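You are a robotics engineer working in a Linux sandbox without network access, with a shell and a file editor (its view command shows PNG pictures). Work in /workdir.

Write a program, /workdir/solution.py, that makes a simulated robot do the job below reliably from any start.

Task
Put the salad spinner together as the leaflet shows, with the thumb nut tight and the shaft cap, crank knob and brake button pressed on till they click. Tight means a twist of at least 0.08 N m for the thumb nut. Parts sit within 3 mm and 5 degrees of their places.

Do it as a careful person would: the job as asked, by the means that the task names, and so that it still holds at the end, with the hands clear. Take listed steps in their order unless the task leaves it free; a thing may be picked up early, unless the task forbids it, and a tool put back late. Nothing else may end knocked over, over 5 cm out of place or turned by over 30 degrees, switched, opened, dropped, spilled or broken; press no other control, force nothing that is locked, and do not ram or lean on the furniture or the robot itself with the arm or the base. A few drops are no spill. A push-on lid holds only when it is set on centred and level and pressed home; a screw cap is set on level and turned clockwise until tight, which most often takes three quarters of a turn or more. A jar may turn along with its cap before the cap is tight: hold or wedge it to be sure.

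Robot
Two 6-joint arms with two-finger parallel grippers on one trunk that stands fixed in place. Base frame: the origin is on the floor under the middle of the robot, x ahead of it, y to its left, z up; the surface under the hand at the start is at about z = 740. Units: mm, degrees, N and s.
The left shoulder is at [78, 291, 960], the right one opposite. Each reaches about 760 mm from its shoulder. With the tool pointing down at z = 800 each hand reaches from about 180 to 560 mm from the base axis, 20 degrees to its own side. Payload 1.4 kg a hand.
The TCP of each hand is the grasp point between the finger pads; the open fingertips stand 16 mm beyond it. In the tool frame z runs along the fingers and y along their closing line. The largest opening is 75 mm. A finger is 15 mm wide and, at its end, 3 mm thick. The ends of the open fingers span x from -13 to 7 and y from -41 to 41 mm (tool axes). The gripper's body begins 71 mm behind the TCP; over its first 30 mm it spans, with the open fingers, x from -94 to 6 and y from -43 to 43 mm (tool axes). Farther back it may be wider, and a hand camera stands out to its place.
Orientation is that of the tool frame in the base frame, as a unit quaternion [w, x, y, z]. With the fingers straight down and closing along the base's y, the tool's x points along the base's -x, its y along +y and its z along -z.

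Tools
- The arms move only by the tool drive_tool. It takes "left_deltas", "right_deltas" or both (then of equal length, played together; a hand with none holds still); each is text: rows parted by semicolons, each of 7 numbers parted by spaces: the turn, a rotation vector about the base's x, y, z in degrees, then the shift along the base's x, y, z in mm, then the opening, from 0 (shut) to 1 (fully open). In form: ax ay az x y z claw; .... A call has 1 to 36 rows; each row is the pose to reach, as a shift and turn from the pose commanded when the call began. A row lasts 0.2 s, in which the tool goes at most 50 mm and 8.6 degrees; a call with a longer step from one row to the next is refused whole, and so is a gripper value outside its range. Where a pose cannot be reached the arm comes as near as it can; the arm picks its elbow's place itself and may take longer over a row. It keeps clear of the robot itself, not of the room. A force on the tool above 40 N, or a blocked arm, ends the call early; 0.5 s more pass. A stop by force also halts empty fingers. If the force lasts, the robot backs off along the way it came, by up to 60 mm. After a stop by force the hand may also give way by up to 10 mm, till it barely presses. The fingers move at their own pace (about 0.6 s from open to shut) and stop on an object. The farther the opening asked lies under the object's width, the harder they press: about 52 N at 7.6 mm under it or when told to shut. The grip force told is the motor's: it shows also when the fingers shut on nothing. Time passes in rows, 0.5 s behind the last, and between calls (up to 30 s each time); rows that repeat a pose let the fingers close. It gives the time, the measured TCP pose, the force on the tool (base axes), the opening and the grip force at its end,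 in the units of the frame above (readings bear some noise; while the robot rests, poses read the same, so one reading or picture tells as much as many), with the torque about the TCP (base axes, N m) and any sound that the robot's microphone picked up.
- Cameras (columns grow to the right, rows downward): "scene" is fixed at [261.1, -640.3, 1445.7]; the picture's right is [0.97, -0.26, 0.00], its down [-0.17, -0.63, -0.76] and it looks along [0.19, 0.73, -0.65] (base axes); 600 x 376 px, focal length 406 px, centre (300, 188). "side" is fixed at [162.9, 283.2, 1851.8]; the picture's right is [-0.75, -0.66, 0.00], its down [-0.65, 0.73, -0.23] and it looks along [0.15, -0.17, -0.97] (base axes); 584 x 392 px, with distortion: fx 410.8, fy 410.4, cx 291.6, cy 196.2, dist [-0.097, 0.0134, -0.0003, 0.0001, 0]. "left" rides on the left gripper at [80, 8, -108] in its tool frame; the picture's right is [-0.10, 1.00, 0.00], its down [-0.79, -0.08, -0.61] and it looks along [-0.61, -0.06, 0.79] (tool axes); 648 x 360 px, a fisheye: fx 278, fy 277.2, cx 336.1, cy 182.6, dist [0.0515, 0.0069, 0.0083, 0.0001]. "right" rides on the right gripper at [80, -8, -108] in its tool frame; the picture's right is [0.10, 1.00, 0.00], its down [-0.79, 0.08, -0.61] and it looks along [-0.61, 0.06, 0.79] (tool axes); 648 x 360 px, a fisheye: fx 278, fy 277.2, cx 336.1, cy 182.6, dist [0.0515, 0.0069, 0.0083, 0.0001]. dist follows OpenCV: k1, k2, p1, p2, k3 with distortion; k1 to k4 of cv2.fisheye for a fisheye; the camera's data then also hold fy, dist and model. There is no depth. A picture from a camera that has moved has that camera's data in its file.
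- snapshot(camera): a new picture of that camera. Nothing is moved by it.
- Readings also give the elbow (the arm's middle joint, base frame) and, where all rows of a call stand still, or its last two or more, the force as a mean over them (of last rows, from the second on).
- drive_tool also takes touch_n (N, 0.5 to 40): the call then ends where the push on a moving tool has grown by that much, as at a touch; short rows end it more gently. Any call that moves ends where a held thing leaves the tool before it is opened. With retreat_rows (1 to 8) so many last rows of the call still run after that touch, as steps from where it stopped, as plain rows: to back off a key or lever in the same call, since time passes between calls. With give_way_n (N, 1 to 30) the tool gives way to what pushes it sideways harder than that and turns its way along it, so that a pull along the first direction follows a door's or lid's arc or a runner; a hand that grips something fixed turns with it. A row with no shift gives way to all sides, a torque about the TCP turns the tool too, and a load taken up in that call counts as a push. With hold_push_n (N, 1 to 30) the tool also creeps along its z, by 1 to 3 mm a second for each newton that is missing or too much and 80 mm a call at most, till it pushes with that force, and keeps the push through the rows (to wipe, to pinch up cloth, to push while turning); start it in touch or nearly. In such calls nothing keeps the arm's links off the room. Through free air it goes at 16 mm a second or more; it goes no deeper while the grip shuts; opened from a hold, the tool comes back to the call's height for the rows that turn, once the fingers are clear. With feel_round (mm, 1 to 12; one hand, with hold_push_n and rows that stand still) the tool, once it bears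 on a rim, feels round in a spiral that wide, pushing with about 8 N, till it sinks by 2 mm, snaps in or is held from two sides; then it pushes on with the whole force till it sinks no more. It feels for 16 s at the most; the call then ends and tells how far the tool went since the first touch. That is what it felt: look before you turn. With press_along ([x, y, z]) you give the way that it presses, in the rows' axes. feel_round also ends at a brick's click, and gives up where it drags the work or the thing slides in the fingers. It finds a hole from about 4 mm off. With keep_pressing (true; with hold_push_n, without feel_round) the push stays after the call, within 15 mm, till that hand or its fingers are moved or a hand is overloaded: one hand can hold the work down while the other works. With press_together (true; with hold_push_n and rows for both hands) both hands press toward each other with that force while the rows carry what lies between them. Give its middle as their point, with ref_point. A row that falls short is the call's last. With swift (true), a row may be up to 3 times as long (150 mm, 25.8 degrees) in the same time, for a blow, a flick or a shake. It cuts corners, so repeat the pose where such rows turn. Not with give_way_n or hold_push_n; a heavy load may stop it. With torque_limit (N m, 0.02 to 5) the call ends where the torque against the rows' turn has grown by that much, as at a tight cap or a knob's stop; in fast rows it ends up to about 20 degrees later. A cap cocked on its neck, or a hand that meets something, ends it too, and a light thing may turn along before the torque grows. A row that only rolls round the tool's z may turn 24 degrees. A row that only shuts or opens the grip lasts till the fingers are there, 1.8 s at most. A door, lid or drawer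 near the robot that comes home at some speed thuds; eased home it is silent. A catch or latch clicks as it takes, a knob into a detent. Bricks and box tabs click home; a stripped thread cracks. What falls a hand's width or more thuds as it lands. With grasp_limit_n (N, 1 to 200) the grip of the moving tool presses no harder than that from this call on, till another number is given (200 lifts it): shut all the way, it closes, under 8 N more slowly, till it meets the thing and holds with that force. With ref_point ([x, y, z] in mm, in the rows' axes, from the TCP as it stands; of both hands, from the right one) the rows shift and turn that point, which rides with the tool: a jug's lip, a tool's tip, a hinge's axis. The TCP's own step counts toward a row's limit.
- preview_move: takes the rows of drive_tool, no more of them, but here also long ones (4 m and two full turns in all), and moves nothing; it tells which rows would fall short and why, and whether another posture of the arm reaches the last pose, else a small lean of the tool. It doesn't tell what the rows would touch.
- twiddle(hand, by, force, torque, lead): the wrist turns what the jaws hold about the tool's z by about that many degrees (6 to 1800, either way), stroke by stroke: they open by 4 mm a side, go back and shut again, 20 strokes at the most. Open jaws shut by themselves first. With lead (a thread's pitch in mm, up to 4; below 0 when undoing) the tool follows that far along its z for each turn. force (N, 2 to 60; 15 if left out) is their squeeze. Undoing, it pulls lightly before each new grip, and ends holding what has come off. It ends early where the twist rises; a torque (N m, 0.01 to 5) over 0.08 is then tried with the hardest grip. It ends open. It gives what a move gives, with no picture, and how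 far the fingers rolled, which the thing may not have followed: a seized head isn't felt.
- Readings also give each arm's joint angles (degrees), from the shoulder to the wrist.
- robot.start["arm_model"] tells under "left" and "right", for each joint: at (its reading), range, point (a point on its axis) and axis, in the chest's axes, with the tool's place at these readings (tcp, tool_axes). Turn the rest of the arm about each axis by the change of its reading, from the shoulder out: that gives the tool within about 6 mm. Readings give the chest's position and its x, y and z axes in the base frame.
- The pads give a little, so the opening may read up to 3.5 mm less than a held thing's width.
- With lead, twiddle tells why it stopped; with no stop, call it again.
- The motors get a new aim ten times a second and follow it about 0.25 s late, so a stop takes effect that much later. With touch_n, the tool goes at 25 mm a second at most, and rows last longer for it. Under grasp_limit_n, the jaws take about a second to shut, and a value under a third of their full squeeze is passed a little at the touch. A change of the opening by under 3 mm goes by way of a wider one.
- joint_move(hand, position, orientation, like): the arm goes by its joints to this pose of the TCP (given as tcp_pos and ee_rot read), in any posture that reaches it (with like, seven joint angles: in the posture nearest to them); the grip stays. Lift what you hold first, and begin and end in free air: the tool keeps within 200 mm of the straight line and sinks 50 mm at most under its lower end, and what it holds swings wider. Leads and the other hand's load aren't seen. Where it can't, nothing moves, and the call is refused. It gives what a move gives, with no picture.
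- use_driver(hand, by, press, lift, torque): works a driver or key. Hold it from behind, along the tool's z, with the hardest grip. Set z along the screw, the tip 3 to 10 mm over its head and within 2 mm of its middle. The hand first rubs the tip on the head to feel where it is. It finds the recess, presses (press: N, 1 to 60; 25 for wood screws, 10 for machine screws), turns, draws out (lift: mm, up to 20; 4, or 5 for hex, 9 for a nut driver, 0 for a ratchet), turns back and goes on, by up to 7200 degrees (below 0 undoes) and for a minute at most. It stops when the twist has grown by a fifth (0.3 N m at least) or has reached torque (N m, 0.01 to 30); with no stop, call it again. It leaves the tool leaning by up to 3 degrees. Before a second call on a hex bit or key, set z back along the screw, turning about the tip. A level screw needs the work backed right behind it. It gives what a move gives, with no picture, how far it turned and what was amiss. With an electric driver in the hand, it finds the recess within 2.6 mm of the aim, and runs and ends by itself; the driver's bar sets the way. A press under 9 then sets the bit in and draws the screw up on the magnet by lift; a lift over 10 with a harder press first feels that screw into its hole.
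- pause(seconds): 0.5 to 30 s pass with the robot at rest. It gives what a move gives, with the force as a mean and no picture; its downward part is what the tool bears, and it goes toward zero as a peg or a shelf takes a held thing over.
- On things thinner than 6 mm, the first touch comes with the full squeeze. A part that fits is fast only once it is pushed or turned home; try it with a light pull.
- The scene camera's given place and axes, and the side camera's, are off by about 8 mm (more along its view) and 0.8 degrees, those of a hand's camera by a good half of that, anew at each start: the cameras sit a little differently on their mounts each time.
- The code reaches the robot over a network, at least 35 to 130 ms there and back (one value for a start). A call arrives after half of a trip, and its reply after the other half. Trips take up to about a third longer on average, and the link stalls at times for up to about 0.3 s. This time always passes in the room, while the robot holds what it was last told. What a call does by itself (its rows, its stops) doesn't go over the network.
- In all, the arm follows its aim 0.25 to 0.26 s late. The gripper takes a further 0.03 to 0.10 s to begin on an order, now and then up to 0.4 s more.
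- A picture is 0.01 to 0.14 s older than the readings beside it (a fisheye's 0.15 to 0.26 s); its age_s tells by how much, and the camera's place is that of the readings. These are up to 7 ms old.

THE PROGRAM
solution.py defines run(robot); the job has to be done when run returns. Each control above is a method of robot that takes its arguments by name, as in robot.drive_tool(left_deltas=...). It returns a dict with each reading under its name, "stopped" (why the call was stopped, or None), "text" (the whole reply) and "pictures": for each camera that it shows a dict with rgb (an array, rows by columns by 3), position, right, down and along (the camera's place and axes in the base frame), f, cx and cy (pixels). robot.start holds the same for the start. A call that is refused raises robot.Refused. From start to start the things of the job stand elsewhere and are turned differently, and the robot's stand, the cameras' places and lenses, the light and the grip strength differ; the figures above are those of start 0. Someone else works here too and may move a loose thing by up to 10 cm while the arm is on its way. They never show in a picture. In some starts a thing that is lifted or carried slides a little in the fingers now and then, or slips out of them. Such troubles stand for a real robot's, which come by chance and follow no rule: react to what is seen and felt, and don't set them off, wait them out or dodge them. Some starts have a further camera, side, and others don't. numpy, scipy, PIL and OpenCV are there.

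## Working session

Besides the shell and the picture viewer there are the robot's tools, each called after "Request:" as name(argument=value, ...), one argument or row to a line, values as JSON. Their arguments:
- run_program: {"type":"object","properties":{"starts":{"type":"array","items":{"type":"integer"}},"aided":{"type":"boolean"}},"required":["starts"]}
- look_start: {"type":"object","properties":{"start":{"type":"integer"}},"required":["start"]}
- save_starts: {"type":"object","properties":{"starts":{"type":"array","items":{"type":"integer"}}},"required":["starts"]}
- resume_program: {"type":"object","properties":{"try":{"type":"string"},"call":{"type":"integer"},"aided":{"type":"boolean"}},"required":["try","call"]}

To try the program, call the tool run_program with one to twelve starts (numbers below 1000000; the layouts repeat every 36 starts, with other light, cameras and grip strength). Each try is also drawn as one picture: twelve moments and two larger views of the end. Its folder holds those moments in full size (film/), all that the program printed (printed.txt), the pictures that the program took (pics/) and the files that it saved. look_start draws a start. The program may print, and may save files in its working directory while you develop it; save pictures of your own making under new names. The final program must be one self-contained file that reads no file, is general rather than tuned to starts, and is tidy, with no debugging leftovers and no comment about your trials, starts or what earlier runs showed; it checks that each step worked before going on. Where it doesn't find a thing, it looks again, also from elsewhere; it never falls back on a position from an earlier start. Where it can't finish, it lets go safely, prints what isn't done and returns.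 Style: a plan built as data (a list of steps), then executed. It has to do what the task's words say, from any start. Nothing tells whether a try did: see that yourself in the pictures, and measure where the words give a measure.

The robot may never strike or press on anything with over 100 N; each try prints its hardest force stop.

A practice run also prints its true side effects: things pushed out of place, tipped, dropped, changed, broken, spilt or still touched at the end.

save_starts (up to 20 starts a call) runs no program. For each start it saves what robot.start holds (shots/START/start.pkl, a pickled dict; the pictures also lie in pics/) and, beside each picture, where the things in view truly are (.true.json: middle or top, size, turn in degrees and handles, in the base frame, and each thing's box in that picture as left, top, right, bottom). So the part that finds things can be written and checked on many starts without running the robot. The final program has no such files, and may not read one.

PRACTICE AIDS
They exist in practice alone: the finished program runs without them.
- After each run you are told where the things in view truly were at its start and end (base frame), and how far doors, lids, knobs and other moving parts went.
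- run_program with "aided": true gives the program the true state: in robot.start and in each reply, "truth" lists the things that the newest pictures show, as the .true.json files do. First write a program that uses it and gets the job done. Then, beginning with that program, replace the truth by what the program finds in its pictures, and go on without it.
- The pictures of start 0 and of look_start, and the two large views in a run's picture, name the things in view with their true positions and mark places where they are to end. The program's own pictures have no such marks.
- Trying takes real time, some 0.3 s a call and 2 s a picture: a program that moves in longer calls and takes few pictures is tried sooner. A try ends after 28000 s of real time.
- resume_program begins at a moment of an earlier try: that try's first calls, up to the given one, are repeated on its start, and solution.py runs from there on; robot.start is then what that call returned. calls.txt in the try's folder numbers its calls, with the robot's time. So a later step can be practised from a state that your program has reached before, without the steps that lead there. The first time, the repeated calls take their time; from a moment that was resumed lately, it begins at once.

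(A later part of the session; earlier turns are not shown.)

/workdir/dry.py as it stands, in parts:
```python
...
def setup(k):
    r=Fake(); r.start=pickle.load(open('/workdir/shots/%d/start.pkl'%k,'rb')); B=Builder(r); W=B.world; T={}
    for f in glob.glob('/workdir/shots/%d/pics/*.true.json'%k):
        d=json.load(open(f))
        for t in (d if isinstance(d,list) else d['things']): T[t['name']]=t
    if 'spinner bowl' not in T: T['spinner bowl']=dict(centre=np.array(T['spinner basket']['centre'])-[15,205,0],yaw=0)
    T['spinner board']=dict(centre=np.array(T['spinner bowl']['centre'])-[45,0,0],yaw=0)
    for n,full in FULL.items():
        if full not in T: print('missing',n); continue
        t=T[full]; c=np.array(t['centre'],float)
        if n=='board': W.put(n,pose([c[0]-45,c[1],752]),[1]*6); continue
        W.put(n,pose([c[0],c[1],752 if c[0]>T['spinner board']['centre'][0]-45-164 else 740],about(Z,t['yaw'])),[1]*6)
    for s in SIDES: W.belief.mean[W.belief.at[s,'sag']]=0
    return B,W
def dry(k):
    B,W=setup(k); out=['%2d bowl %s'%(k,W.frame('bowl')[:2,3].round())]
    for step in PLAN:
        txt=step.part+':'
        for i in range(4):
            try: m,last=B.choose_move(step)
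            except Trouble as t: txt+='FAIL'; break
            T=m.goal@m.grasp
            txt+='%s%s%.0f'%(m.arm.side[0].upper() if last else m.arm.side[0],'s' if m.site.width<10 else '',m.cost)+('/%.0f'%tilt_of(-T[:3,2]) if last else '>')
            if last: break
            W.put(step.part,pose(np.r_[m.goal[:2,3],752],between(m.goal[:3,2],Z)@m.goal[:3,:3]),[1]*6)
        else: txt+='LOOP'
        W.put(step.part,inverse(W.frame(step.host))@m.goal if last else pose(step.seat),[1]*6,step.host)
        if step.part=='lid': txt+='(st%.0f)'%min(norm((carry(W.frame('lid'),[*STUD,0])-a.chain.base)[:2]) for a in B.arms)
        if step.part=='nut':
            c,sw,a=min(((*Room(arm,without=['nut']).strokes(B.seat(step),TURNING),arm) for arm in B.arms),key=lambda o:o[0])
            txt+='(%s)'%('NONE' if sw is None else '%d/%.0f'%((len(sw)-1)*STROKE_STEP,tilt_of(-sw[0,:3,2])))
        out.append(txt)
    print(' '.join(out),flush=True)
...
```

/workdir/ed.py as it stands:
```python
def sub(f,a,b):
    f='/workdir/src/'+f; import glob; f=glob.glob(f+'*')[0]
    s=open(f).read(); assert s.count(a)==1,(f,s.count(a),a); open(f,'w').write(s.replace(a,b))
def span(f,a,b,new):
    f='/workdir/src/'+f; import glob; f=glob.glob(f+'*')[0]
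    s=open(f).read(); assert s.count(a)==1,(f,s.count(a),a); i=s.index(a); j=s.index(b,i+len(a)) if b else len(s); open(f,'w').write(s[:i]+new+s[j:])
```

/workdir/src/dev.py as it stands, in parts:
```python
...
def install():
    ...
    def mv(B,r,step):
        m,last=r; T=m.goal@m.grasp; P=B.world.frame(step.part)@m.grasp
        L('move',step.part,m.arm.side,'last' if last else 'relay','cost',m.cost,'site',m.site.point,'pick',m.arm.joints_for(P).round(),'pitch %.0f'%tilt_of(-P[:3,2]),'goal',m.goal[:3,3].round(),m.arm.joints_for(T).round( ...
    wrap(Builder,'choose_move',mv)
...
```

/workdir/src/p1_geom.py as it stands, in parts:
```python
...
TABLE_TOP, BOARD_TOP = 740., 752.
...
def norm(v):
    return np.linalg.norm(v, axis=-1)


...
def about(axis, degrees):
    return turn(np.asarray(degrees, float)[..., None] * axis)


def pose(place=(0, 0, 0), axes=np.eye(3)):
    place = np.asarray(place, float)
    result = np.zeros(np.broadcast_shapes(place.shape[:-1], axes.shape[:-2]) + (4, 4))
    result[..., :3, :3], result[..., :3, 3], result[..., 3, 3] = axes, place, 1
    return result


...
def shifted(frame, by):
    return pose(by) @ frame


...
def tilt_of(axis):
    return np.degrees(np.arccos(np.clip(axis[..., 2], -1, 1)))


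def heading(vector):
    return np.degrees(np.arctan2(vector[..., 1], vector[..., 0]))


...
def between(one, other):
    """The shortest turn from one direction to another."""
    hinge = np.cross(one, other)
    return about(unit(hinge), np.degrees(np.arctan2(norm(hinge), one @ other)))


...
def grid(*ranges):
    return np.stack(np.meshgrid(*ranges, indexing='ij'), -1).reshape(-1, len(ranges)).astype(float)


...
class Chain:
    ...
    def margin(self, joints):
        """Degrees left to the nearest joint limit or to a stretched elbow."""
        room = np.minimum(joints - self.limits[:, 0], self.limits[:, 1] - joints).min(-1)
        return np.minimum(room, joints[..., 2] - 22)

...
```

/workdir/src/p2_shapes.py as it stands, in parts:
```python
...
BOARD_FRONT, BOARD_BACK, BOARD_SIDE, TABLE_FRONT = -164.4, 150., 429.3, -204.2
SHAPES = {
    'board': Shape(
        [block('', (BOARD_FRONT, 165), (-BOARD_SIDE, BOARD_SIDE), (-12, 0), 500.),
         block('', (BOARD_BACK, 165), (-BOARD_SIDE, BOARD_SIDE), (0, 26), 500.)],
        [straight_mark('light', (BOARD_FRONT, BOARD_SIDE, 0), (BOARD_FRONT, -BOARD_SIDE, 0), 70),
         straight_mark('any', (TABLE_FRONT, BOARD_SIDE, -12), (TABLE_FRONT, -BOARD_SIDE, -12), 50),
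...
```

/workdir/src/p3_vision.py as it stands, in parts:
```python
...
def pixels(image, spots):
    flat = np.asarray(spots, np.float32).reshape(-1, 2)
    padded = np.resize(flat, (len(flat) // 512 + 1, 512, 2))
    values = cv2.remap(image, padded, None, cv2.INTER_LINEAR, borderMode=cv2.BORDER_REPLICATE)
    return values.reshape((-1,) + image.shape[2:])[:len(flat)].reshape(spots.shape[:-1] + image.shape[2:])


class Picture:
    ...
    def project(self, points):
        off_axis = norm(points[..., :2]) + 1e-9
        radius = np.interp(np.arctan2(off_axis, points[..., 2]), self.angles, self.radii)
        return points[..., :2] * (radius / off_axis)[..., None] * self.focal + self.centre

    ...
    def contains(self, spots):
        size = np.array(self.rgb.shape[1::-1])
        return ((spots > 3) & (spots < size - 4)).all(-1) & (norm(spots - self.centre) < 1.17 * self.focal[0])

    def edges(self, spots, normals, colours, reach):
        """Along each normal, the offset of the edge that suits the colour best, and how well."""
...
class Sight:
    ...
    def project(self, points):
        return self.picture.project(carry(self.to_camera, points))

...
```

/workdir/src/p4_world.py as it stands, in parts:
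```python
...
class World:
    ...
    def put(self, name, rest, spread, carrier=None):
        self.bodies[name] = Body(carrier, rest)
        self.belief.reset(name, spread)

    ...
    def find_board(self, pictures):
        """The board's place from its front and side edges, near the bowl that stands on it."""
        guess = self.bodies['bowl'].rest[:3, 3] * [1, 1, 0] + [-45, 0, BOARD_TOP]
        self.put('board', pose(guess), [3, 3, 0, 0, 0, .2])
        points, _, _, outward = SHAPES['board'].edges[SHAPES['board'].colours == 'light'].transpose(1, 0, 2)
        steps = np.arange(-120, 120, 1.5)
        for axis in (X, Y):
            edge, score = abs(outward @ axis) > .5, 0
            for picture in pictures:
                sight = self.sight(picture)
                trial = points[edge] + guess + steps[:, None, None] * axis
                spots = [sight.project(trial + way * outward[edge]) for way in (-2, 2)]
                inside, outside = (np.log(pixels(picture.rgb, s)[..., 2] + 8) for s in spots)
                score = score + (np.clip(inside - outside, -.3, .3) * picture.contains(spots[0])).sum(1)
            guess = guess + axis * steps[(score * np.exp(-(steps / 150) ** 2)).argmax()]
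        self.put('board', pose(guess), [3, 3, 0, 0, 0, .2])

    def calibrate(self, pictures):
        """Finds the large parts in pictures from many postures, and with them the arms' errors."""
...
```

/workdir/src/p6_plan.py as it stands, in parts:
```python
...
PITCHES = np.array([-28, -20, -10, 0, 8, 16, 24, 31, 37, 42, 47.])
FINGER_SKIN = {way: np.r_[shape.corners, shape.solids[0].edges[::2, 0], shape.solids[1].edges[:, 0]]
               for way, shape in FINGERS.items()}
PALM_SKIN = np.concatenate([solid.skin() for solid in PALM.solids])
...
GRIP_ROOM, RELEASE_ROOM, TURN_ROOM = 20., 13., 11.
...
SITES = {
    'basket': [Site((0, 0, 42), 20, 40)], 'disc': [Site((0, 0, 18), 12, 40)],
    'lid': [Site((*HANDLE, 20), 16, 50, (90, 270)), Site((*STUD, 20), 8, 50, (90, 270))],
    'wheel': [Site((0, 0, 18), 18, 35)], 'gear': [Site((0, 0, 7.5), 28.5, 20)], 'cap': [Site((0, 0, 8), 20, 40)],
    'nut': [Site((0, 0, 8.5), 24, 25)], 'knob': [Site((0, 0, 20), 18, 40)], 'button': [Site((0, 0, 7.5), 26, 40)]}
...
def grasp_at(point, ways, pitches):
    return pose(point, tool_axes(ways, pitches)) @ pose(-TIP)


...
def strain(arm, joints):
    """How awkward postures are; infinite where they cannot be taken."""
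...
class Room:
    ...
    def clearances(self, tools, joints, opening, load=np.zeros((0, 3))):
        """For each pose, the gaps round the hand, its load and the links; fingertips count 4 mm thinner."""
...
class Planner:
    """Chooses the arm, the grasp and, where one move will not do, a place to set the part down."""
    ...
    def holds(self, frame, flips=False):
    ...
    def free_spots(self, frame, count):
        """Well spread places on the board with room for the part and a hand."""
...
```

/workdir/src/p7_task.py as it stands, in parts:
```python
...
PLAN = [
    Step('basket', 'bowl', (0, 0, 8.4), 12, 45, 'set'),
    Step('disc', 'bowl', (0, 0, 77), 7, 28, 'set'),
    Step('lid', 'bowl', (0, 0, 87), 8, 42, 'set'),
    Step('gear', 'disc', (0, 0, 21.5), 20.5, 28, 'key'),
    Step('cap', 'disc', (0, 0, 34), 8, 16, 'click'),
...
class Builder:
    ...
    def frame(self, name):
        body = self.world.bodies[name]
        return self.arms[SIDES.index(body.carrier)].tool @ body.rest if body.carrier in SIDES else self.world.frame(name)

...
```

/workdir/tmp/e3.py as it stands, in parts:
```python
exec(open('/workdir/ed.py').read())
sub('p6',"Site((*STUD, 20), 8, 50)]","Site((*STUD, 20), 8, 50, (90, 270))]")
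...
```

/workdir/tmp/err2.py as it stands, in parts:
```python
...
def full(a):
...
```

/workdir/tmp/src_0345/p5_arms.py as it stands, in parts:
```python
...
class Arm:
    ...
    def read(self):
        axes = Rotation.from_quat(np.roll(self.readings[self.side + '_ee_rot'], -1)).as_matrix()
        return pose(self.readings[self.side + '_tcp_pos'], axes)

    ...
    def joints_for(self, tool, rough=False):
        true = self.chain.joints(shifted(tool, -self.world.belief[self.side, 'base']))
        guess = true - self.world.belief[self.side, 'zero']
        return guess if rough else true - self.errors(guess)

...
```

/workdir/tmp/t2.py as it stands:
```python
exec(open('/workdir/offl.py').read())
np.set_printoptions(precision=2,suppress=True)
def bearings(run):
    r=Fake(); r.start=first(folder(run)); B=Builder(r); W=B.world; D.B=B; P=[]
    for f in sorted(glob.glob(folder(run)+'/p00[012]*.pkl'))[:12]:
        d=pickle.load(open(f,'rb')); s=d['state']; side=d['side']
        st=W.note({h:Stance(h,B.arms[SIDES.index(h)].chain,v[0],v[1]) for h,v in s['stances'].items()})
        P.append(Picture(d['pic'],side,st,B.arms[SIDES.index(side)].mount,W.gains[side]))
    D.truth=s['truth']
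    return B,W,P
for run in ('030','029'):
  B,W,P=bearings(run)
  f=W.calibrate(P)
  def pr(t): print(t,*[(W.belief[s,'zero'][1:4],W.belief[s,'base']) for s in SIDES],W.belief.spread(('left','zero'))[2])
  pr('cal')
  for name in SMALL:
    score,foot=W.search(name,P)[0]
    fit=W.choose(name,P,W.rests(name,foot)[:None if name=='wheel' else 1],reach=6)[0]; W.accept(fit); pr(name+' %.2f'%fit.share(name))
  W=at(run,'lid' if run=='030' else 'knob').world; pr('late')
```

```bash
cd /workdir && cat > tmp/t4.py <<'E'
__name__='x'
exec(open('/workdir/dry.py').read())
def upto(k,part):
    B,W=setup(k)
    for step in PLAN:
        if step.part==part: return B,W,step
        W.put(step.part,pose(step.seat),[1]*6,step.host)
for k,part in ((0,'lid'),(1,'lid'),(1,'button'),(27,'knob'),(32,'lid')):
    B,W,step=upto(k,part); F=W.frame(part); print(k,part,F[:3,3],heading(F[:3,0]),{n:(W.frame(n)[:3,3]-F[:3,3]).round() for n in W.bodies if norm(W.frame(n)[:2,3]-F[:2,3])<SHAPES[part].radius+SHAPES[n].radius+50 and n not in(part,'board')})
    pl=Planner(B.arms,part,[])
    for room,site,cost,grasps,pitches in pl.holds(F): print('   ',room.arm.side,site.point,cost.round(1),pitches,[round(heading(-(F@g)[:3,0])) for g in grasps])
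    print('   spots',[(round(c,1),s[:2].round()) for c,s in pl.free_spots(F,7)])
    if part=='lid':
      for room in pl.rooms:
        for site in SITES[part]:
          for way in site.ways:
            T=F@grasp_at(site.point,np.full(len(PITCHES),way),PITCHES); J=room.arm.joints_for(T,rough=True)
            print('     ',room.arm.side,site.point[0],way,'strain',strain(room.arm,J).round(0),'roll',J[3,5].round(),'margin',room.arm.chain.margin(J).round())
E
python3 tmp/t4.py
```

```text
0 lid [ 482. -200.  752.] -83.0 {'knob': array([ -5., 131.,   0.])}
    right (-45.9, 0.0, 20) [2.  2.1 2.1 2.1 2.4 2.7] [24. 31. 16. 37.  8.  0.] [7, 7, 7, 7, 7, 7]
    right (46.3, 0.0, 20) [9.1 9.1 9.2 9.2 9.3 9.4] [16. 24. 31.  8. 37.  0.] [7, 7, 7, 7, 7, 7]
   spots [(np.float64(3.9), array([428., 463.])), (np.float64(6.8), array([353., 463.])), (np.float64(6.8), array([428., 388.]))]
      left -45.9 90 strain [inf inf inf inf inf inf inf inf inf inf  8.] roll 51.0 margin [-23. -23. -23. -23. -23. -23. -23. -23. -23. -23.   5.]
      left -45.9 270 strain [inf inf inf inf inf inf inf inf inf inf inf] roll -122.0 margin [-23. -23. -23. -23. -23. -23. -23. -23. -24. -27. -31.]
      left 46.3 90 strain [inf inf inf inf inf inf inf inf inf inf inf] roll 56.0 margin [-23. -23. -23. -23. -23. -23. -23. -23. -23. -23. -23.]
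      left 46.3 270 strain [inf inf inf inf inf inf inf inf inf inf inf] roll -118.0 margin [-23. -23. -23. -23. -23. -23. -23. -23. -23. -25. -29.]
      right -45.9 90 strain [inf inf inf  0.  0.  0.  0.  0.  0. inf inf] roll 11.0 margin [-23. -23.  -0.  24.  39.  53.  67.  58.  50.  45.  40.]
      right -45.9 270 strain [inf inf inf inf inf inf inf inf inf inf inf] roll -166.0 margin [-52. -52. -52. -53. -54. -55. -56. -58. -59. -59. -60.]
      right 46.3 90 strain [inf inf  6.  0.  0.  0.  0.  0.  0. inf inf] roll 0.0 margin [-23. -23.   5.  26.  41.  55.  63.  54.  47.  41.  36.]
      right 46.3 270 strain [inf inf inf inf inf inf inf inf inf inf inf] roll -180.0 margin [-67. -67. -67. -67. -67. -67. -67. -67. -67. -67. -67.]
1 lid [ 410. -338.  752.] 43.99999999999999 {}
    right (-45.9, 0.0, 20) [2.3 2.3 2.6 2.8 3.2 4.  5.3] [ 24.  16.   8.   0. -10. -20. -28.] [-46, -46, -46, -46, -46, -46, -46]
    right (46.3, 0.0, 20) [ 9.5  9.5  9.6  9.7  9.8 10.  10.6] [ 16.   8.  24.   0.  31. -10. -20.] [-46, -46, -46, -46, -46, -46, -46]
   spots [(np.float64(3.9), array([478., 368.])), (np.float64(4.7), array([418., 413.])), (np.float64(9.7), array([448., 308.]))]
      left -45.9 90 strain [inf inf inf inf inf inf inf inf inf inf inf] roll -160.0 margin [-47. -47. -47. -47. -48. -49. -51. -52. -53. -54. -56.]
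      left -45.9 270 strain [inf inf inf inf inf inf inf inf inf inf inf] roll 18.0 margin [-23. -23. -23. -23. -23. -23. -23. -23. -23. -23. -23.]
      left 46.3 90 strain [inf inf inf inf inf inf inf inf inf inf inf] roll -168.0 margin [-54. -54. -54. -55. -55. -56. -57. -58. -58. -59. -60.]
      left 46.3 270 strain [inf inf inf inf inf inf inf inf inf inf inf] roll 11.0 margin [-23. -23. -23. -23. -23. -23. -23. -23. -23. -23. -23.]
      right -45.9 90 strain [inf inf inf inf inf inf inf inf inf inf inf] roll -141.0 margin [-20. -22. -25. -28. -32. -35. -38. -42. -44. -46. -49.]
      right -45.9 270 strain [ 0.  0.  0.  0.  0.  0.  0. inf inf inf inf] roll 30.0 margin [10. 21. 33. 45. 53. 45. 37. 31. 26. 22. 18.]
      right 46.3 90 strain [inf inf inf inf inf inf inf inf inf inf inf] roll -130.0 margin [ -9. -10. -13. -17. -20. -24. -28. -31. -35. -37. -40.]
      right 46.3 270 strain [inf  0.  0.  0.  0.  0.  0.  1. inf inf inf] roll 41.0 margin [ 1. 13. 26. 38. 47. 55. 55. 49. 45. 41. 38.]
1 button [578. -21. 752.] -52.0 {'bowl': array([-36., 133.,   0.]), 'basket': array([-36., 133.,   8.]), 'disc': array([-36., 133.,  77.]), 'lid': array([-36., 133.,  87.]), 'wheel': array([-36.,  87.,  99.]), 'knob': array([-36.,  62., 110.])}
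   spots [(np.float64(0.8), array([397., -43.])), (np.float64(0.8), array([382.,  32.])), (np.float64(1.0), array([ 427., -103.])), (np.float64(1.0), array([322., -28.])), (np.float64(1.4), array([322.,  62.])), (np.float64(1.5), array([ 457., -163.])), (np.float64(1.7), array([487., -58.]))]
27 knob [ 602. -212.  752.] 35.0 {}
   spots [(np.float64(1.0), array([408., -66.])), (np.float64(1.3), array([ 438., -126.])), (np.float64(1.3), array([364.,  -6.])), (np.float64(1.5), array([ 468., -186.])), (np.float64(1.6), array([ 484., -261.])), (np.float64(1.6), array([318., -66.])), (np.float64(1.8), array([ 484., -336.]))]
32 lid [ 655. -208.  752.] -52.0 {}
    right (-45.9, 0.0, 20) [2.2 2.3 2.4 2.6] [31. 37. 42. 47.] [38, 38, 38, 38]
    right (46.3, 0.0, 20) [11.3 11.6] [47. 42.] [38, 38]
   spots [(np.float64(3.7), array([503., 363.])), (np.float64(4.5), array([578., 348.])), (np.float64(5.9), array([ 578., -237.]))]
      left -45.9 90 strain [inf inf inf inf inf inf inf inf inf inf inf] roll 74.0 margin [-23. -23. -23. -23. -23. -23. -23. -23. -23. -23. -23.]
      left -45.9 270 strain [inf inf inf inf inf inf inf inf inf inf inf] roll -99.0 margin [-23. -23. -23. -23. -23. -23. -23. -23. -23. -23. -23.]
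      left 46.3 90 strain [inf inf inf inf inf inf inf inf inf inf inf] roll 76.0 margin [-23. -23. -23. -23. -23. -23. -23. -23. -23. -23. -23.]
      left 46.3 270 strain [inf inf inf inf inf inf inf inf inf inf inf] roll -98.0 margin [-23. -23. -23. -23. -23. -23. -23. -23. -23. -23. -23.]
      right -45.9 90 strain [inf inf inf inf inf inf  3.  0.  0.  0.  0.] roll -23.0 margin [-23. -23. -23. -23. -23. -23.  10.  34.  46.  55.  60.]
      right -45.9 270 strain [inf inf inf inf inf inf inf inf inf inf inf] roll 153.0 margin [-38. -38. -38. -40. -41. -43. -45. -47. -49. -50. -52.]
      right 46.3 90 strain [inf inf inf inf inf inf inf inf  5.  1.  0.] roll -31.0 margin [-23. -23. -23. -23. -23. -23. -23. -23.   7.  25.  36.]
      right 46.3 270 strain [inf inf inf inf inf inf inf inf inf inf inf] roll 145.0 margin [-30. -30. -30. -32. -33. -35. -38. -40. -42. -45. -47.]
```

```bash
cd /workdir && sed -i 's/pose(\[c\[0\]-45,c\[1\],752\])/pose([c[0],c[1],752])/; s/\[0\]-45-164/[0]-164/' dry.py && grep -h " board E" runs/02*/log.txt runs/03*/log.txt; cat > tmp/t5.py <<'E'
exec(open('/workdir/offl.py').read())
exec(open('/workdir/tmp/t2.py').read().split("for run in")[0].split("suppress=True)")[1])
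import matplotlib
for run in ('030','029','028_start28','028_start3','028_start4','021'):
    B,W,P=bearings(run); W.calibrate(P)
    guess = W.bodies['bowl'].rest[:3, 3] * [1, 1, 0] + [-45, 0, BOARD_TOP]
    print(run,'board-bowl',(W.frame('board')[:3,3]-guess).round())
    S=SHAPES['board']; steps=np.arange(-60,60,1.5)
    for colour in ('light','any'):
        points,_,_,outward=S.edges[S.colours==colour].transpose(1,0,2)
        edge=abs(outward@X)>.5; score=0; cnt=0
        for picture in P:
            sight=W.sight(picture); trial=points[edge]+guess+steps[:,None,None]*X
            spots=[sight.project(trial+way*outward[edge]) for way in (-2,2)]
            inside,outside=(np.log(pixels(picture.rgb,s)[...,2]+8) for s in spots)
            score=score+(np.clip(inside-outside,-.3,.3)*picture.contains(spots[0])).sum(1)
        print('  ',colour,' '.join('%d'%s for s in score))
E
sed -i '/import matplotlib/d' tmp/t5.py; python3 tmp/t5.py
```

```text
[26 73s]    board E[442.9 161.8 765. ] y-0 t0.0 T[447, 162, 759] y-90 t0
[24 60s]    board E[544.6  17.2 765. ] y0 t0.0 T[547, 12, 759] y-90 t0
[24 106s]    board E[544.2  17.  765. ] y-0 t0.0 T[547, 12, 759] y-90 t0
[23 105s]    board E[450.4   8.9 765. ] y-0 t0.0 T[447, 12, 759] y-90 t0
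[24 105s]    board E[446.    7.4 765. ] y-0 t0.0 T[447, 12, 759] y-90 t0
[24 69s]    board E[451.5  10.  765. ] y-0 t0.0 T[447, 12, 759] y-90 t0
[24 66s]    board E[546.6  57.4 765. ] y-0 t0.0 T[597, 62, 759] y-90 t0
030 board-bowl [-44.  -1.   0.]
   light 4 -17 -39 -59 -73 -67 -50 -6 58 138 144 135 114 71 23 -4 -10 -8 -6 -6 -12 -22 -25 -28 -31 -28 -23 -18 -19 -21 -21 -24 -29 -43 -68 -109 -118 -94 7 101 126 131 107 55 19 4 1 0 1 0 -1 -1 0 -1 -1 0 2 4 3 2 3 4 5 4 4 4 4 5 6 6 7 9 12 15 16 15 12 7 1 -5
   any 0 -2 -5 -7 -4 -1 1 1 -1 -6 -9 -8 -7 -6 -6 -4 -2 0 -1 -5 -8 -11 -12 -10 -8 -8 -8 -8 -2 4 3 -1 -23 -49 -71 -79 -67 -2 90 117 118 112 89 43 7 -5 -8 -7 -6 -7 -11 -13 -15 -18 -21 -20 -15 -11 -11 -15 -17 -17 -16 -19 -35 -63 -82 -71 -39 8 59 86 78 66 53 30 8 0 -1 0
029 board-bowl [ 0. -0.  0.]
   light -10 -10 -9 -11 -16 -22 -21 -13 -6 4 23 28 47 71 75 61 32 5 -7 -12 -11 -11 -11 -12 -14 -16 -14 -14 -13 -15 -18 -21 -23 -26 -34 -50 -56 -34 44 112 121 106 57 18 5 4 6 8 9 9 8 7 7 6 5 3 1 0 -1 -2 -2 -2 -1 0 0 0 2 1 1 2 2 2 3 3 3 2 0 -4 -7 -7
   any 2 1 0 -4 -8 -5 0 5 1 -3 -4 -4 -4 -4 -3 -2 -2 -3 -3 -3 -2 -3 -4 -6 -6 -7 -7 -8 -9 -9 -10 -14 -16 -14 -8 -3 -7 -1 25 51 67 67 45 16 -1 -7 -8 -7 -7 -7 -6 -8 -8 -10 -11 -12 -11 -11 -13 -17 -18 -17 -18 -23 -26 -5 34 65 78 61 36 19 6 3 3 5 5 5 4 4
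028_start28 board-bowl [-0.  0.  0.]
   light -4 -7 -21 -35 -45 -46 -22 5 14 52 98 104 90 71 34 3 -9 -7 -4 -3 -2 -4 -5 -6 -6 -7 -7 -11 -14 -16 -16 -18 -27 -50 -74 -100 -105 -57 36 132 143 119 72 20 -1 -4 -2 -1 0 0 1 0 1 1 2 2 0 -3 -6 -7 -6 -4 -1 2 4 4 5 3 0 -1 -4 -3 -1 1 4 5 6 5 -1 -6
   any -6 -3 -4 -8 -7 -1 -1 -6 -11 -10 -4 1 2 1 -2 0 1 2 0 -2 -3 -5 -6 -9 -10 -9 -6 -5 -5 -4 -2 -7 -20 -31 -42 -43 -20 9 57 87 95 82 49 17 0 -5 -7 -4 -3 -2 -1 -2 -3 -3 -3 -5 -5 -6 -6 -6 -8 -13 -19 -36 -63 -85 -78 -22 41 83 93 78 48 24 5 -1 -2 0 0 0
028_start3 board-bowl [-0. -0.  0.]
   light -8 -8 -15 -17 -13 -7 -9 -16 -18 -10 7 21 52 79 83 65 29 3 -6 -6 -8 -8 -8 -9 -12 -14 -15 -13 -10 -8 -11 -12 -13 -15 -24 -42 -60 -48 36 115 121 111 53 14 2 0 0 -1 -2 -2 0 2 4 4 3 3 2 2 2 4 4 5 5 5 7 8 7 5 3 2 2 1 1 0 0 -4 -6 -7 -10 -9
   any 8 6 0 -2 -2 -2 -2 -1 -1 -1 -1 -1 0 -1 -2 -4 -5 -3 0 -1 -4 -6 -7 -8 -8 -7 -7 -7 -11 -12 -11 -7 -4 -8 -8 -9 -17 -12 25 53 69 68 44 15 0 -5 -6 -6 -6 -5 -5 -7 -10 -11 -9 -7 -8 -8 -8 -8 -8 -10 -15 -24 -28 -12 25 63 76 57 37 17 4 1 0 -1 -1 0 0 0
028_start4 board-bowl [0. 1. 0.]
   light -12 -1 2 -6 -12 -11 -7 -11 -19 -18 3 12 33 52 63 62 45 14 -2 -7 -8 -9 -10 -11 -12 -14 -11 -10 -9 -10 -13 -17 -18 -20 -30 -49 -62 -42 28 93 114 93 40 10 2 2 2 1 1 3 4 4 5 8 10 9 8 4 0 -1 0 0 1 4 6 6 8 8 9 9 10 9 8 7 7 5 2 -1 -6 -8
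   any -6 -2 2 1 3 -1 -2 -1 0 0 0 0 0 0 0 -2 -6 -4 1 3 -2 -5 -6 -6 -8 -13 -13 -6 1 -2 -8 -9 -8 -7 -7 -10 -15 -18 8 39 58 66 46 19 1 -4 -5 -6 -6 -6 -7 -7 -8 -8 -9 -9 -8 -9 -10 -10 -13 -16 -21 -28 -30 -9 21 64 69 48 27 7 1 1 1 1 1 1 1 4
021 board-bowl [-0. -1.  0.]
   light -11 -10 -13 -18 -17 -10 0 -2 -9 -15 -7 6 31 47 49 42 24 2 -13 -18 -19 -17 -12 -9 -9 -9 -10 -9 -8 -8 -9 -13 -19 -27 -33 -45 -59 -48 26 80 96 77 33 6 0 0 -1 0 1 1 1 2 6 7 5 3 3 4 2 2 1 0 3 6 10 10 7 4 1 0 0 2 5 8 9 8 4 0 -5 -9
   any -2 -7 -12 -10 1 8 2 -4 -4 -3 -2 -1 -2 -2 -2 -2 -3 -2 -2 -9 -14 -7 5 4 -7 -10 -11 -10 -10 -14 -14 -9 0 -3 -9 -7 -12 -17 0 31 54 58 35 7 -8 -12 -12 -12 -10 -9 -6 -4 -4 -4 -5 -5 -5 -6 -8 -12 -16 -19 -23 -30 -33 -14 24 58 62 41 23 5 -2 -1 0 1 2 1 0 1
```

```bash
cd /workdir && (python3 dry.py 32 6 26 21 28 $(seq 0 5) $(seq 7 14)) > tmp/dry1.txt 2>&1 & cd /workdir; python3 dry.py $(seq 15 20) 22 23 24 25 27 29 30 31 33 34 35 > tmp/dry2.txt 2>&1; wait; cat tmp/dry1.txt tmp/dry2.txt | grep -E "FAIL|LOOP|NONE|>|Rs|Ls"
```

```text
32 bowl [642.  62.] basket:L3/37 disc:L4/42 lid:r46>r46>r45>r45>LOOP(st672) gear:L6/42 cap:L5/42 wheel:r44>r43>r43>r43>LOOP nut:r43>r43>r43>r43>LOOP(NONE) knob:r41>r41>r41>r41>LOOP button:R11/47
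 6 bowl [642.  12.] basket:L4/42 disc:L6/47 lid:Rs20/47(st634) gear:L8/47 cap:L6/47 wheel:R8/42 nut:R5/42(75/47) knob:R3/42 button:L5/37
26 bowl [642. 112.] basket:L2/37 disc:L3/37 lid:r22>L11/47(st597) gear:L6/37 cap:l8>L5/37 wheel:r12>L7/37 nut:r6>L3/37(105/47) knob:r42>r41>r41>r41>LOOP button:L6/31
21 bowl [592. 112.] basket:L1/24 disc:L3/31 lid:r18>L10/47(st540) gear:L5/31 cap:L4/31 wheel:L4/31 nut:R4/42(135/37) knob:R7/47 button:L4/16
 0 bowl [492. 162.] basket:L0/8 disc:L2/8 lid:FAIL(st416) gear:L3/0 cap:L3/16 wheel:L3/8 nut:L1/16(195/0) knob:L2/24 button:L5/24
 1 bowl [542. 112.] basket:L0/16 disc:L2/16 lid:FAIL(st479) gear:FAIL cap:L3/37 wheel:L3/16 nut:L3/37(195/8) knob:L2/24 button:r8>L4/24
 3 bowl [492.  12.] basket:L0/16 disc:L2/16 lid:R5/31(st512) gear:r12>R4/24 cap:L4/16 wheel:L5/31 nut:R2/24(150/31) knob:L1/24 button:R3/16
 4 bowl [492.  12.] basket:L0/16 disc:L2/16 lid:R6/31(st512) gear:FAIL cap:L2/24 wheel:L3/24 nut:L2/31(150/31) knob:L1/24 button:L3/16
 7 bowl [492.  12.] basket:L0/16 disc:L2/16 lid:R4/24(st473) gear:L4/24 cap:R3/24 wheel:R3/24 nut:r11>L2/16(195/8) knob:R2/16 button:L5/31
 9 bowl [492.  12.] basket:L0/16 disc:L2/16 lid:R4/24(st473) gear:L4/24 cap:r14>R3/24 wheel:L3/16 nut:L2/31(195/8) knob:L1/16 button:L4/24
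12 bowl [442. 112.] basket:L0/8 disc:L2/8 lid:R3/24(st472) gear:L4/8 cap:R4/31 wheel:L4/8 nut:FAIL(195/8) knob:L4/47 button:L4/0
13 bowl [442.  12.] basket:L0/8 disc:L2/8 lid:R2/16(st432) gear:FAIL cap:R2/16 wheel:R3/16 nut:R2/16(195/8) knob:L1/24 button:L5/31
15 bowl [542. 112.] basket:L0/16 disc:L2/16 lid:R17/47(st550) gear:L3/24 cap:L3/24 wheel:L5/31 nut:L3/31(135/47) knob:r41>r40>r40>r40>LOOP button:L3/16
16 bowl [492. 112.] basket:L0/8 disc:L2/8 lid:L6/47(st474) gear:L4/16 cap:FAIL wheel:L3/16 nut:L4/16(195/8) knob:L1/16 button:L3/16
17 bowl [542.  62.] basket:L1/24 disc:L2/24 lid:R6/42(st492) gear:L9/24 cap:L4/31 wheel:L2/16 nut:L2/31(165/24) knob:r3>L1/16 button:L4/24
19 bowl [492. -38.] basket:L1/24 disc:L2/24 lid:R5/24(st480) gear:R3/16 cap:R2/16 wheel:R3/16 nut:R2/16(165/16) knob:R1/16 button:r10>L4/24
22 bowl [442. 162.] basket:L0/8 disc:L2/8 lid:L3/16(st418) gear:FAIL cap:R3/37 wheel:L3/8 nut:L1/8(195/0) knob:L2/31 button:FAIL
25 bowl [492.  12.] basket:L0/16 disc:L2/16 lid:R5/31(st512) gear:FAIL cap:R12/37 wheel:R3/16 nut:FAIL(150/31) knob:R0/16 button:L3/16
27 bowl [542.  62.] basket:L1/24 disc:L2/24 lid:L5/37(st508) gear:FAIL cap:L2/24 wheel:L3/16 nut:R2/31(150/31) knob:R4/37 button:L3/16
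33 bowl [492.  12.] basket:L0/16 disc:L2/16 lid:R5/31(st512) gear:FAIL cap:L2/24 wheel:R3/16 nut:R14/10(150/31) knob:L6/42 button:R6/16
35 bowl [542. 112.] basket:L0/16 disc:L2/16 lid:L6/42(st494) gear:L4/16 cap:L3/24 wheel:L3/16 nut:L2/24(150/24) knob:r2>L1/16 button:L3/8
```

```bash
cd /workdir && cat > tmp/e4.py <<'E'
exec(open('/workdir/ed.py').read())
sub('p4',"SHAPES['board'].edges[SHAPES['board'].colours == 'light'].transpose(1, 0, 2)","SHAPES['board'].edges[SHAPES['board'].is_mark].transpose(1, 0, 2)")
sub('p4','''"""The board's place from its front and side edges, near the bowl that stands on it."""''','''"""The board's place from its edges and the table's, near the bowl that stands on it."""''')
s=open('/workdir/dry.py').read()
a=s.index("        W.put(n,pose([c[0],c[1],752 if"); b=s.index("\n",a)
s=s[:a]+"        ax=about(Z,180)@about(Y,t.get('tilt',0))@about(Z,t['yaw']-180); c=c if n!='bowl' else np.r_[c[:2],752+47.7]\n        W.put(n,pose(c-ax[:,2]*SHAPES[n].height/2,ax),[1]*6)"+s[b:]
s=s.replace("W.put(step.part,pose(np.r_[m.goal[:2,3],752],between(m.goal[:3,2],Z)@m.goal[:3,:3]),[1]*6)","W.put(step.part,pose(np.r_[m.goal[:2,3],752],between(m.goal[:3,2],Z)@m.goal[:3,:3]) if tilt_of(m.goal[:3,2])<45 else m.goal,[1]*6)")
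open('/workdir/dry.py','w').write(s)
E
python3 tmp/e4.py; cat > dryall.sh <<'E'
cd /workdir; python3 dry.py 32 6 26 21 28 $(seq 0 5) $(seq 7 14) > tmp/dry1.txt 2>&1 & python3 dry.py $(seq 15 20) 22 23 24 25 27 29 30 31 33 34 35 > tmp/dry2.txt 2>&1; wait; cat tmp/dry1.txt tmp/dry2.txt | grep -E "FAIL|LOOP|NONE|>|Rs|Ls|rror"
E
bash dryall.sh; python3 tmp/t5.py | grep bowl
```

```text
32 bowl [642.  62.] basket:L3/37 disc:L4/42 lid:r46>r46>r45>r45>LOOP(st672) gear:L6/42 cap:L5/42 wheel:r44>r43>r43>r43>LOOP nut:r88>r50>r43>r43>LOOP(NONE) knob:r41>r41>r41>r41>LOOP button:l11>L7/47
 6 bowl [642.  12.] basket:L4/42 disc:L6/47 lid:Rs20/47(st634) gear:L8/47 cap:L6/47 wheel:R8/42 nut:R5/42(75/47) knob:R3/42 button:L5/37
26 bowl [642. 112.] basket:L2/37 disc:L3/37 lid:r22>L11/47(st597) gear:L6/37 cap:l8>L5/37 wheel:r12>L7/37 nut:r8>L3/37(105/47) knob:r42>r41>r41>r41>LOOP button:L6/31
21 bowl [592. 112.] basket:L1/24 disc:L3/31 lid:r18>L10/47(st540) gear:L5/31 cap:L4/31 wheel:L4/24 nut:R5/42(135/37) knob:r2>L1/24 button:L4/16
28 bowl [592.  12.] basket:L2/37 disc:L5/37 lid:R15/47(st600) gear:L6/37 cap:L5/37 wheel:R5/37 nut:l10>R3/37(105/47) knob:R2/31 button:r91>r12>R4/31
 0 bowl [492. 162.] basket:L0/8 disc:L2/8 lid:FAIL(st416) gear:L3/0 cap:L3/16 wheel:L3/8 nut:L1/16(195/0) knob:L2/24 button:L5/24
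 1 bowl [542. 112.] basket:L0/16 disc:L2/16 lid:FAIL(st473) gear:L2/16 cap:L4/37 wheel:L3/8 nut:L3/37(195/8) knob:L1/24 button:r8>L4/24
 2 bowl [492.  12.] basket:L0/16 disc:L2/16 lid:R5/31(st512) gear:L4/24 cap:R7/31 wheel:L4/24 nut:r84>r12>R2/24(150/31) knob:R5/31 button:L9/8
 3 bowl [492.  12.] basket:L0/16 disc:L2/16 lid:R5/31(st512) gear:l85>r14>R4/24 cap:L4/16 wheel:R10/20 nut:R2/24(150/31) knob:L2/31 button:R3/16
 7 bowl [492.  12.] basket:L0/16 disc:L2/16 lid:R4/24(st473) gear:L4/24 cap:R3/24 wheel:R3/24 nut:r11>L2/16(195/8) knob:R2/16 button:L5/31
 9 bowl [492.  12.] basket:L0/16 disc:L2/16 lid:R4/24(st473) gear:L4/24 cap:r14>R3/24 wheel:L8/31 nut:L2/31(195/8) knob:R1/16 button:L4/24
11 bowl [542. 112.] basket:L0/16 disc:L2/16 lid:R13/47(st550) gear:L4/24 cap:l84>l13>L3/24 wheel:L5/24 nut:L2/31(135/47) knob:L4/47 button:L3/16
12 bowl [442. 112.] basket:L0/8 disc:L2/8 lid:R3/24(st472) gear:L4/8 cap:R4/31 wheel:L4/8 nut:FAIL(195/8) knob:L4/47 button:L4/0
13 bowl [442.  12.] basket:L0/8 disc:L2/8 lid:R2/16(st432) gear:FAIL cap:R2/16 wheel:R3/16 nut:R3/16(195/8) knob:L1/24 button:L5/31
15 bowl [542. 112.] basket:L0/16 disc:L2/16 lid:R17/47(st550) gear:L3/24 cap:L3/24 wheel:L5/31 nut:L3/31(135/47) knob:r41>r40>r40>r40>LOOP button:L3/16
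16 bowl [492. 112.] basket:L0/8 disc:L2/8 lid:L6/47(st474) gear:L4/16 cap:FAIL wheel:L3/16 nut:L4/16(195/8) knob:L1/16 button:L3/16
17 bowl [542.  62.] basket:L1/24 disc:L2/24 lid:R6/42(st492) gear:L9/24 cap:L4/31 wheel:L2/16 nut:L2/31(150/16) knob:r3>L1/16 button:L4/24
19 bowl [492. -38.] basket:L1/24 disc:L2/24 lid:R5/24(st480) gear:R3/16 cap:R2/16 wheel:R3/16 nut:R2/16(165/16) knob:R1/16 button:r10>L4/24
20 bowl [542.  12.] basket:L1/24 disc:L3/24 lid:R9/37(st556) gear:R4/31 cap:R15/37 wheel:R7/31 nut:r92>l16>R3/31(135/47) knob:R1/24 button:L4/16
22 bowl [442. 162.] basket:L0/8 disc:L2/8 lid:L3/16(st418) gear:FAIL cap:R3/37 wheel:L3/16 nut:L1/8(195/0) knob:L2/31 button:FAIL
25 bowl [492.  12.] basket:L0/16 disc:L3/16 lid:R5/31(st512) gear:R11/47 cap:l86>r11>L3/24 wheel:R9/20 nut:L2/31(150/31) knob:R3/24 button:L3/16
31 bowl [542.  12.] basket:L1/24 disc:L3/31 lid:R7/37(st515) gear:L5/24 cap:L4/31 wheel:R4/31 nut:r82>r12>R2/31(150/31) knob:L4/37 button:R7/42
33 bowl [492.  12.] basket:L0/16 disc:L2/16 lid:R5/31(st512) gear:l13>R4/24 cap:L3/24 wheel:R3/16 nut:R14/10(150/31) knob:L5/42 button:R6/16
35 bowl [542. 112.] basket:L0/16 disc:L2/16 lid:L6/42(st494) gear:L4/16 cap:L3/24 wheel:L3/16 nut:L2/24(150/24) knob:r2>L1/16 button:L3/8
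030 board-bowl [-0. -0.  0.]
029 board-bowl [ 0. -0.  0.]
028_start28 board-bowl [-0.  0.  0.]
028_start3 board-bowl [-0. -0.  0.]
028_start4 board-bowl [0. 1. 0.]
021 board-bowl [-0. -1.  0.]
```

```bash
cd /workdir && cat > tmp/t4.py <<'E'
__name__='x'
exec(open('/workdir/dry.py').read())
def upto(k,part):
    B,W=setup(k)
    for step in PLAN:
        if step.part==part: return B,W,step
        W.put(step.part,pose(step.seat),[1]*6,step.host)
for k,part in ((12,'nut'),(13,'gear'),(16,'cap'),(22,'gear'),(22,'button')):
    B,W,step=upto(k,part); F=W.frame(part); print(k,part,F[:3,3].round(),'tilt %.0f'%tilt_of(F[:3,2]),'board edge',W.frame('board')[0,3]+BOARD_FRONT,{n:(W.frame(n)[:3,3]-F[:3,3]).round() for n in W.bodies if norm(W.frame(n)[:2,3]-F[:2,3])<SHAPES[part].radius+SHAPES[n].radius+60 and n not in(part,'board')})
    pl=Planner(B.arms,part,[]); site=SITES[part][0]
    for room in pl.rooms:
        ways,pitches=grid(site.ways,np.arange(-180,180,7.5)).T; g=grasp_at(site.point,ways,pitches); T=F@g; J=room.arm.joints_for(T,rough=True)
        st=strain(room.arm,J); ok=np.isfinite(st)&(tilt_of(-T[:,:3,2])<52)&(abs(T[:,2,1])<.45); room.frames[part]=F
        gaps=room.clearances(T[ok],J[ok],site.width+GRIP_ROOM); mn=gaps.min(1); o=np.argsort(-mn)[:4]
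        print('  ',room.arm.side,ok.sum(),[(round(mn[i],1),int(gaps[i].argmin()),int(heading(-T[ok][i,:3,0])),pitches[ok][i],round(st[ok][i],1)) for i in o],gaps.shape)
        for i in o[:2]: print('      lifts',[(round(room.clearances(shifted(T[ok][i:i+1],Z*l),room.arm.joints_for(shifted(T[ok][i:i+1],Z*l)),site.width+GRIP_ROOM).min(),1),round(float(room.arm.chain.margin(room.arm.joints_for(shifted(T[ok][i],Z*l)))),1)) for l in (0,14,34)])
print(len(FINGER_SKIN[1]),len(PALM_SKIN))
E
python3 tmp/t4.py | sed 's/np.float64//g'
```

```text
12 nut [ 212. -278.  740.] tilt 0 board edge 232.6 {}
   left 5 [((0.2), 64, -110, (30.0), (7.3)), ((-0.7), 66, -125, (37.5), (6.1)), ((-0.7), 66, -110, (37.5), (4.2)), ((-1.8), 66, -125, (45.0), (2.3))] (5, 398)
      lifts [((0.2), 12.5), ((9.1), 11.2), ((25.1), 8.0)]
      lifts [((-0.7), 16.1), ((8.8), 15.1), ((24.8), 12.9)]
   right 58 [((-0.5), 20, -4, (-22.5), (4.4)), ((-0.9), 35, -65, (-7.5), (11.4)), ((-0.9), 117, 85, (-7.5), (12.9)), ((-0.9), 101, 69, (-7.5), (10.5))] (58, 398)
      lifts [((-0.5), 39.3), ((9.6), 39.4), ((24.6), 36.8)]
      lifts [((-0.9), 15.6), ((10.1), 16.3), ((26.1), 17.8)]
13 gear [231.  77. 750.] tilt 50 board edge 232.6 {'cap': array([49.,  3.,  2.])}
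   left 17 [((1.2), 117, -2, (-67.5), (4.5)), ((0.0), 35, 3, (-67.5), (4.9)), ((-1.0), 257, -1, (-75.0), (0.3)), ((-1.8), 19, 2, (-75.0), (0.4))] (17, 398)
      lifts [((1.2), 34.3), ((0.7), 31.9), ((6.3), 28.3)]
      lifts [((0.0), 47.6), ((5.2), 44.9), ((7.7), 40.9)]
   right 12 [((1.2), 117, -2, (-67.5), (4.8)), ((0.0), 35, 3, (-67.5), (5.7)), ((-1.0), 257, -1, (-75.0), (0.7)), ((-2.2), 306, 171, (67.5), (10.6))] (12, 398)
      lifts [((1.2), 32.0), ((0.7), 29.9), ((6.3), 26.8)]
      lifts [((0.0), 9.0), ((5.2), 7.1), ((7.7), 4.1)]
16 cap [271. 255. 740.] tilt 0 board edge 282.6 {}
   left 153 [((1.5), 117, 9, (7.5), (10.2)), ((1.5), 35, -4, (7.5), (10.0)), ((0.4), 17, -19, (7.5), (9.6)), ((0.1), 35, -4, (0.0), (2.4))] (153, 398)
      lifts [((1.5), 24.5), ((10.7), 25.3), ((25.9), 26.9)]
      lifts [((1.5), 24.7), ((11.0), 25.5), ((25.9), 27.0)]
   right 17 [((-2.3), 133, 55, (30.0), (3.7)), ((-2.3), 133, 70, (30.0), (0.0)), ((-2.3), 133, 100, (30.0), (1.2)), ((-2.3), 133, 85, (30.0), (0.1))] (17, 398)
      lifts [((-2.3), 28.0), ((8.6), 27.2), ((24.6), 25.6)]
      lifts [((-2.3), 29.9), ((8.6), 29.2), ((24.6), 27.6)]
22 gear [228. 433. 748.] tilt 39 board edge 232.6 {}
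   left 26 [((3.5), 35, 0, (-52.5), (7.0)), ((1.7), 19, 0, (-60.0), (2.0)), ((-0.3), 19, 0, (-67.5), (0.1)), ((-0.5), 20, 8, (-60.0), (3.5))] (26, 398)
      lifts [((3.5), 41.6), ((13.6), 42.1), ((21.3), 40.6)]
      lifts [((1.7), 40.8), ((13.3), 38.0), ((21.2), 34.0)]
   right 0 [] (0, 398)
22 button [215. 183. 740.] tilt 0 board edge 232.6 {}
   left 75 [((-0.4), 62, -112, (15.0), (14.4)), ((-0.7), 62, -112, (22.5), (13.4)), ((-0.8), 65, -127, (30.0), (14.5)), ((-0.9), 17, -67, (0.0), (8.0))] (75, 398)
      lifts [((-0.4), 15.7), ((8.9), 16.7), ((26.4), 18.5)]
      lifts [((-0.7), 14.8), ((8.4), 15.7), ((26.4), 17.5)]
   right 35 [((-0.1), 321, 158, (30.0), (6.0)), ((-1.7), 132, 113, (15.0), (8.1)), ((-1.9), 87, 97, (15.0), (5.9)), ((-1.9), 85, 82, (15.0), (6.7))] (35, 398)
      lifts [((-0.1), 20.7), ((-2.9), 18.6), ((-1.7), 15.4)]
      lifts [((-1.7), 37.1), ((8.9), 35.0), ((25.6), 31.8)]
84 164
```

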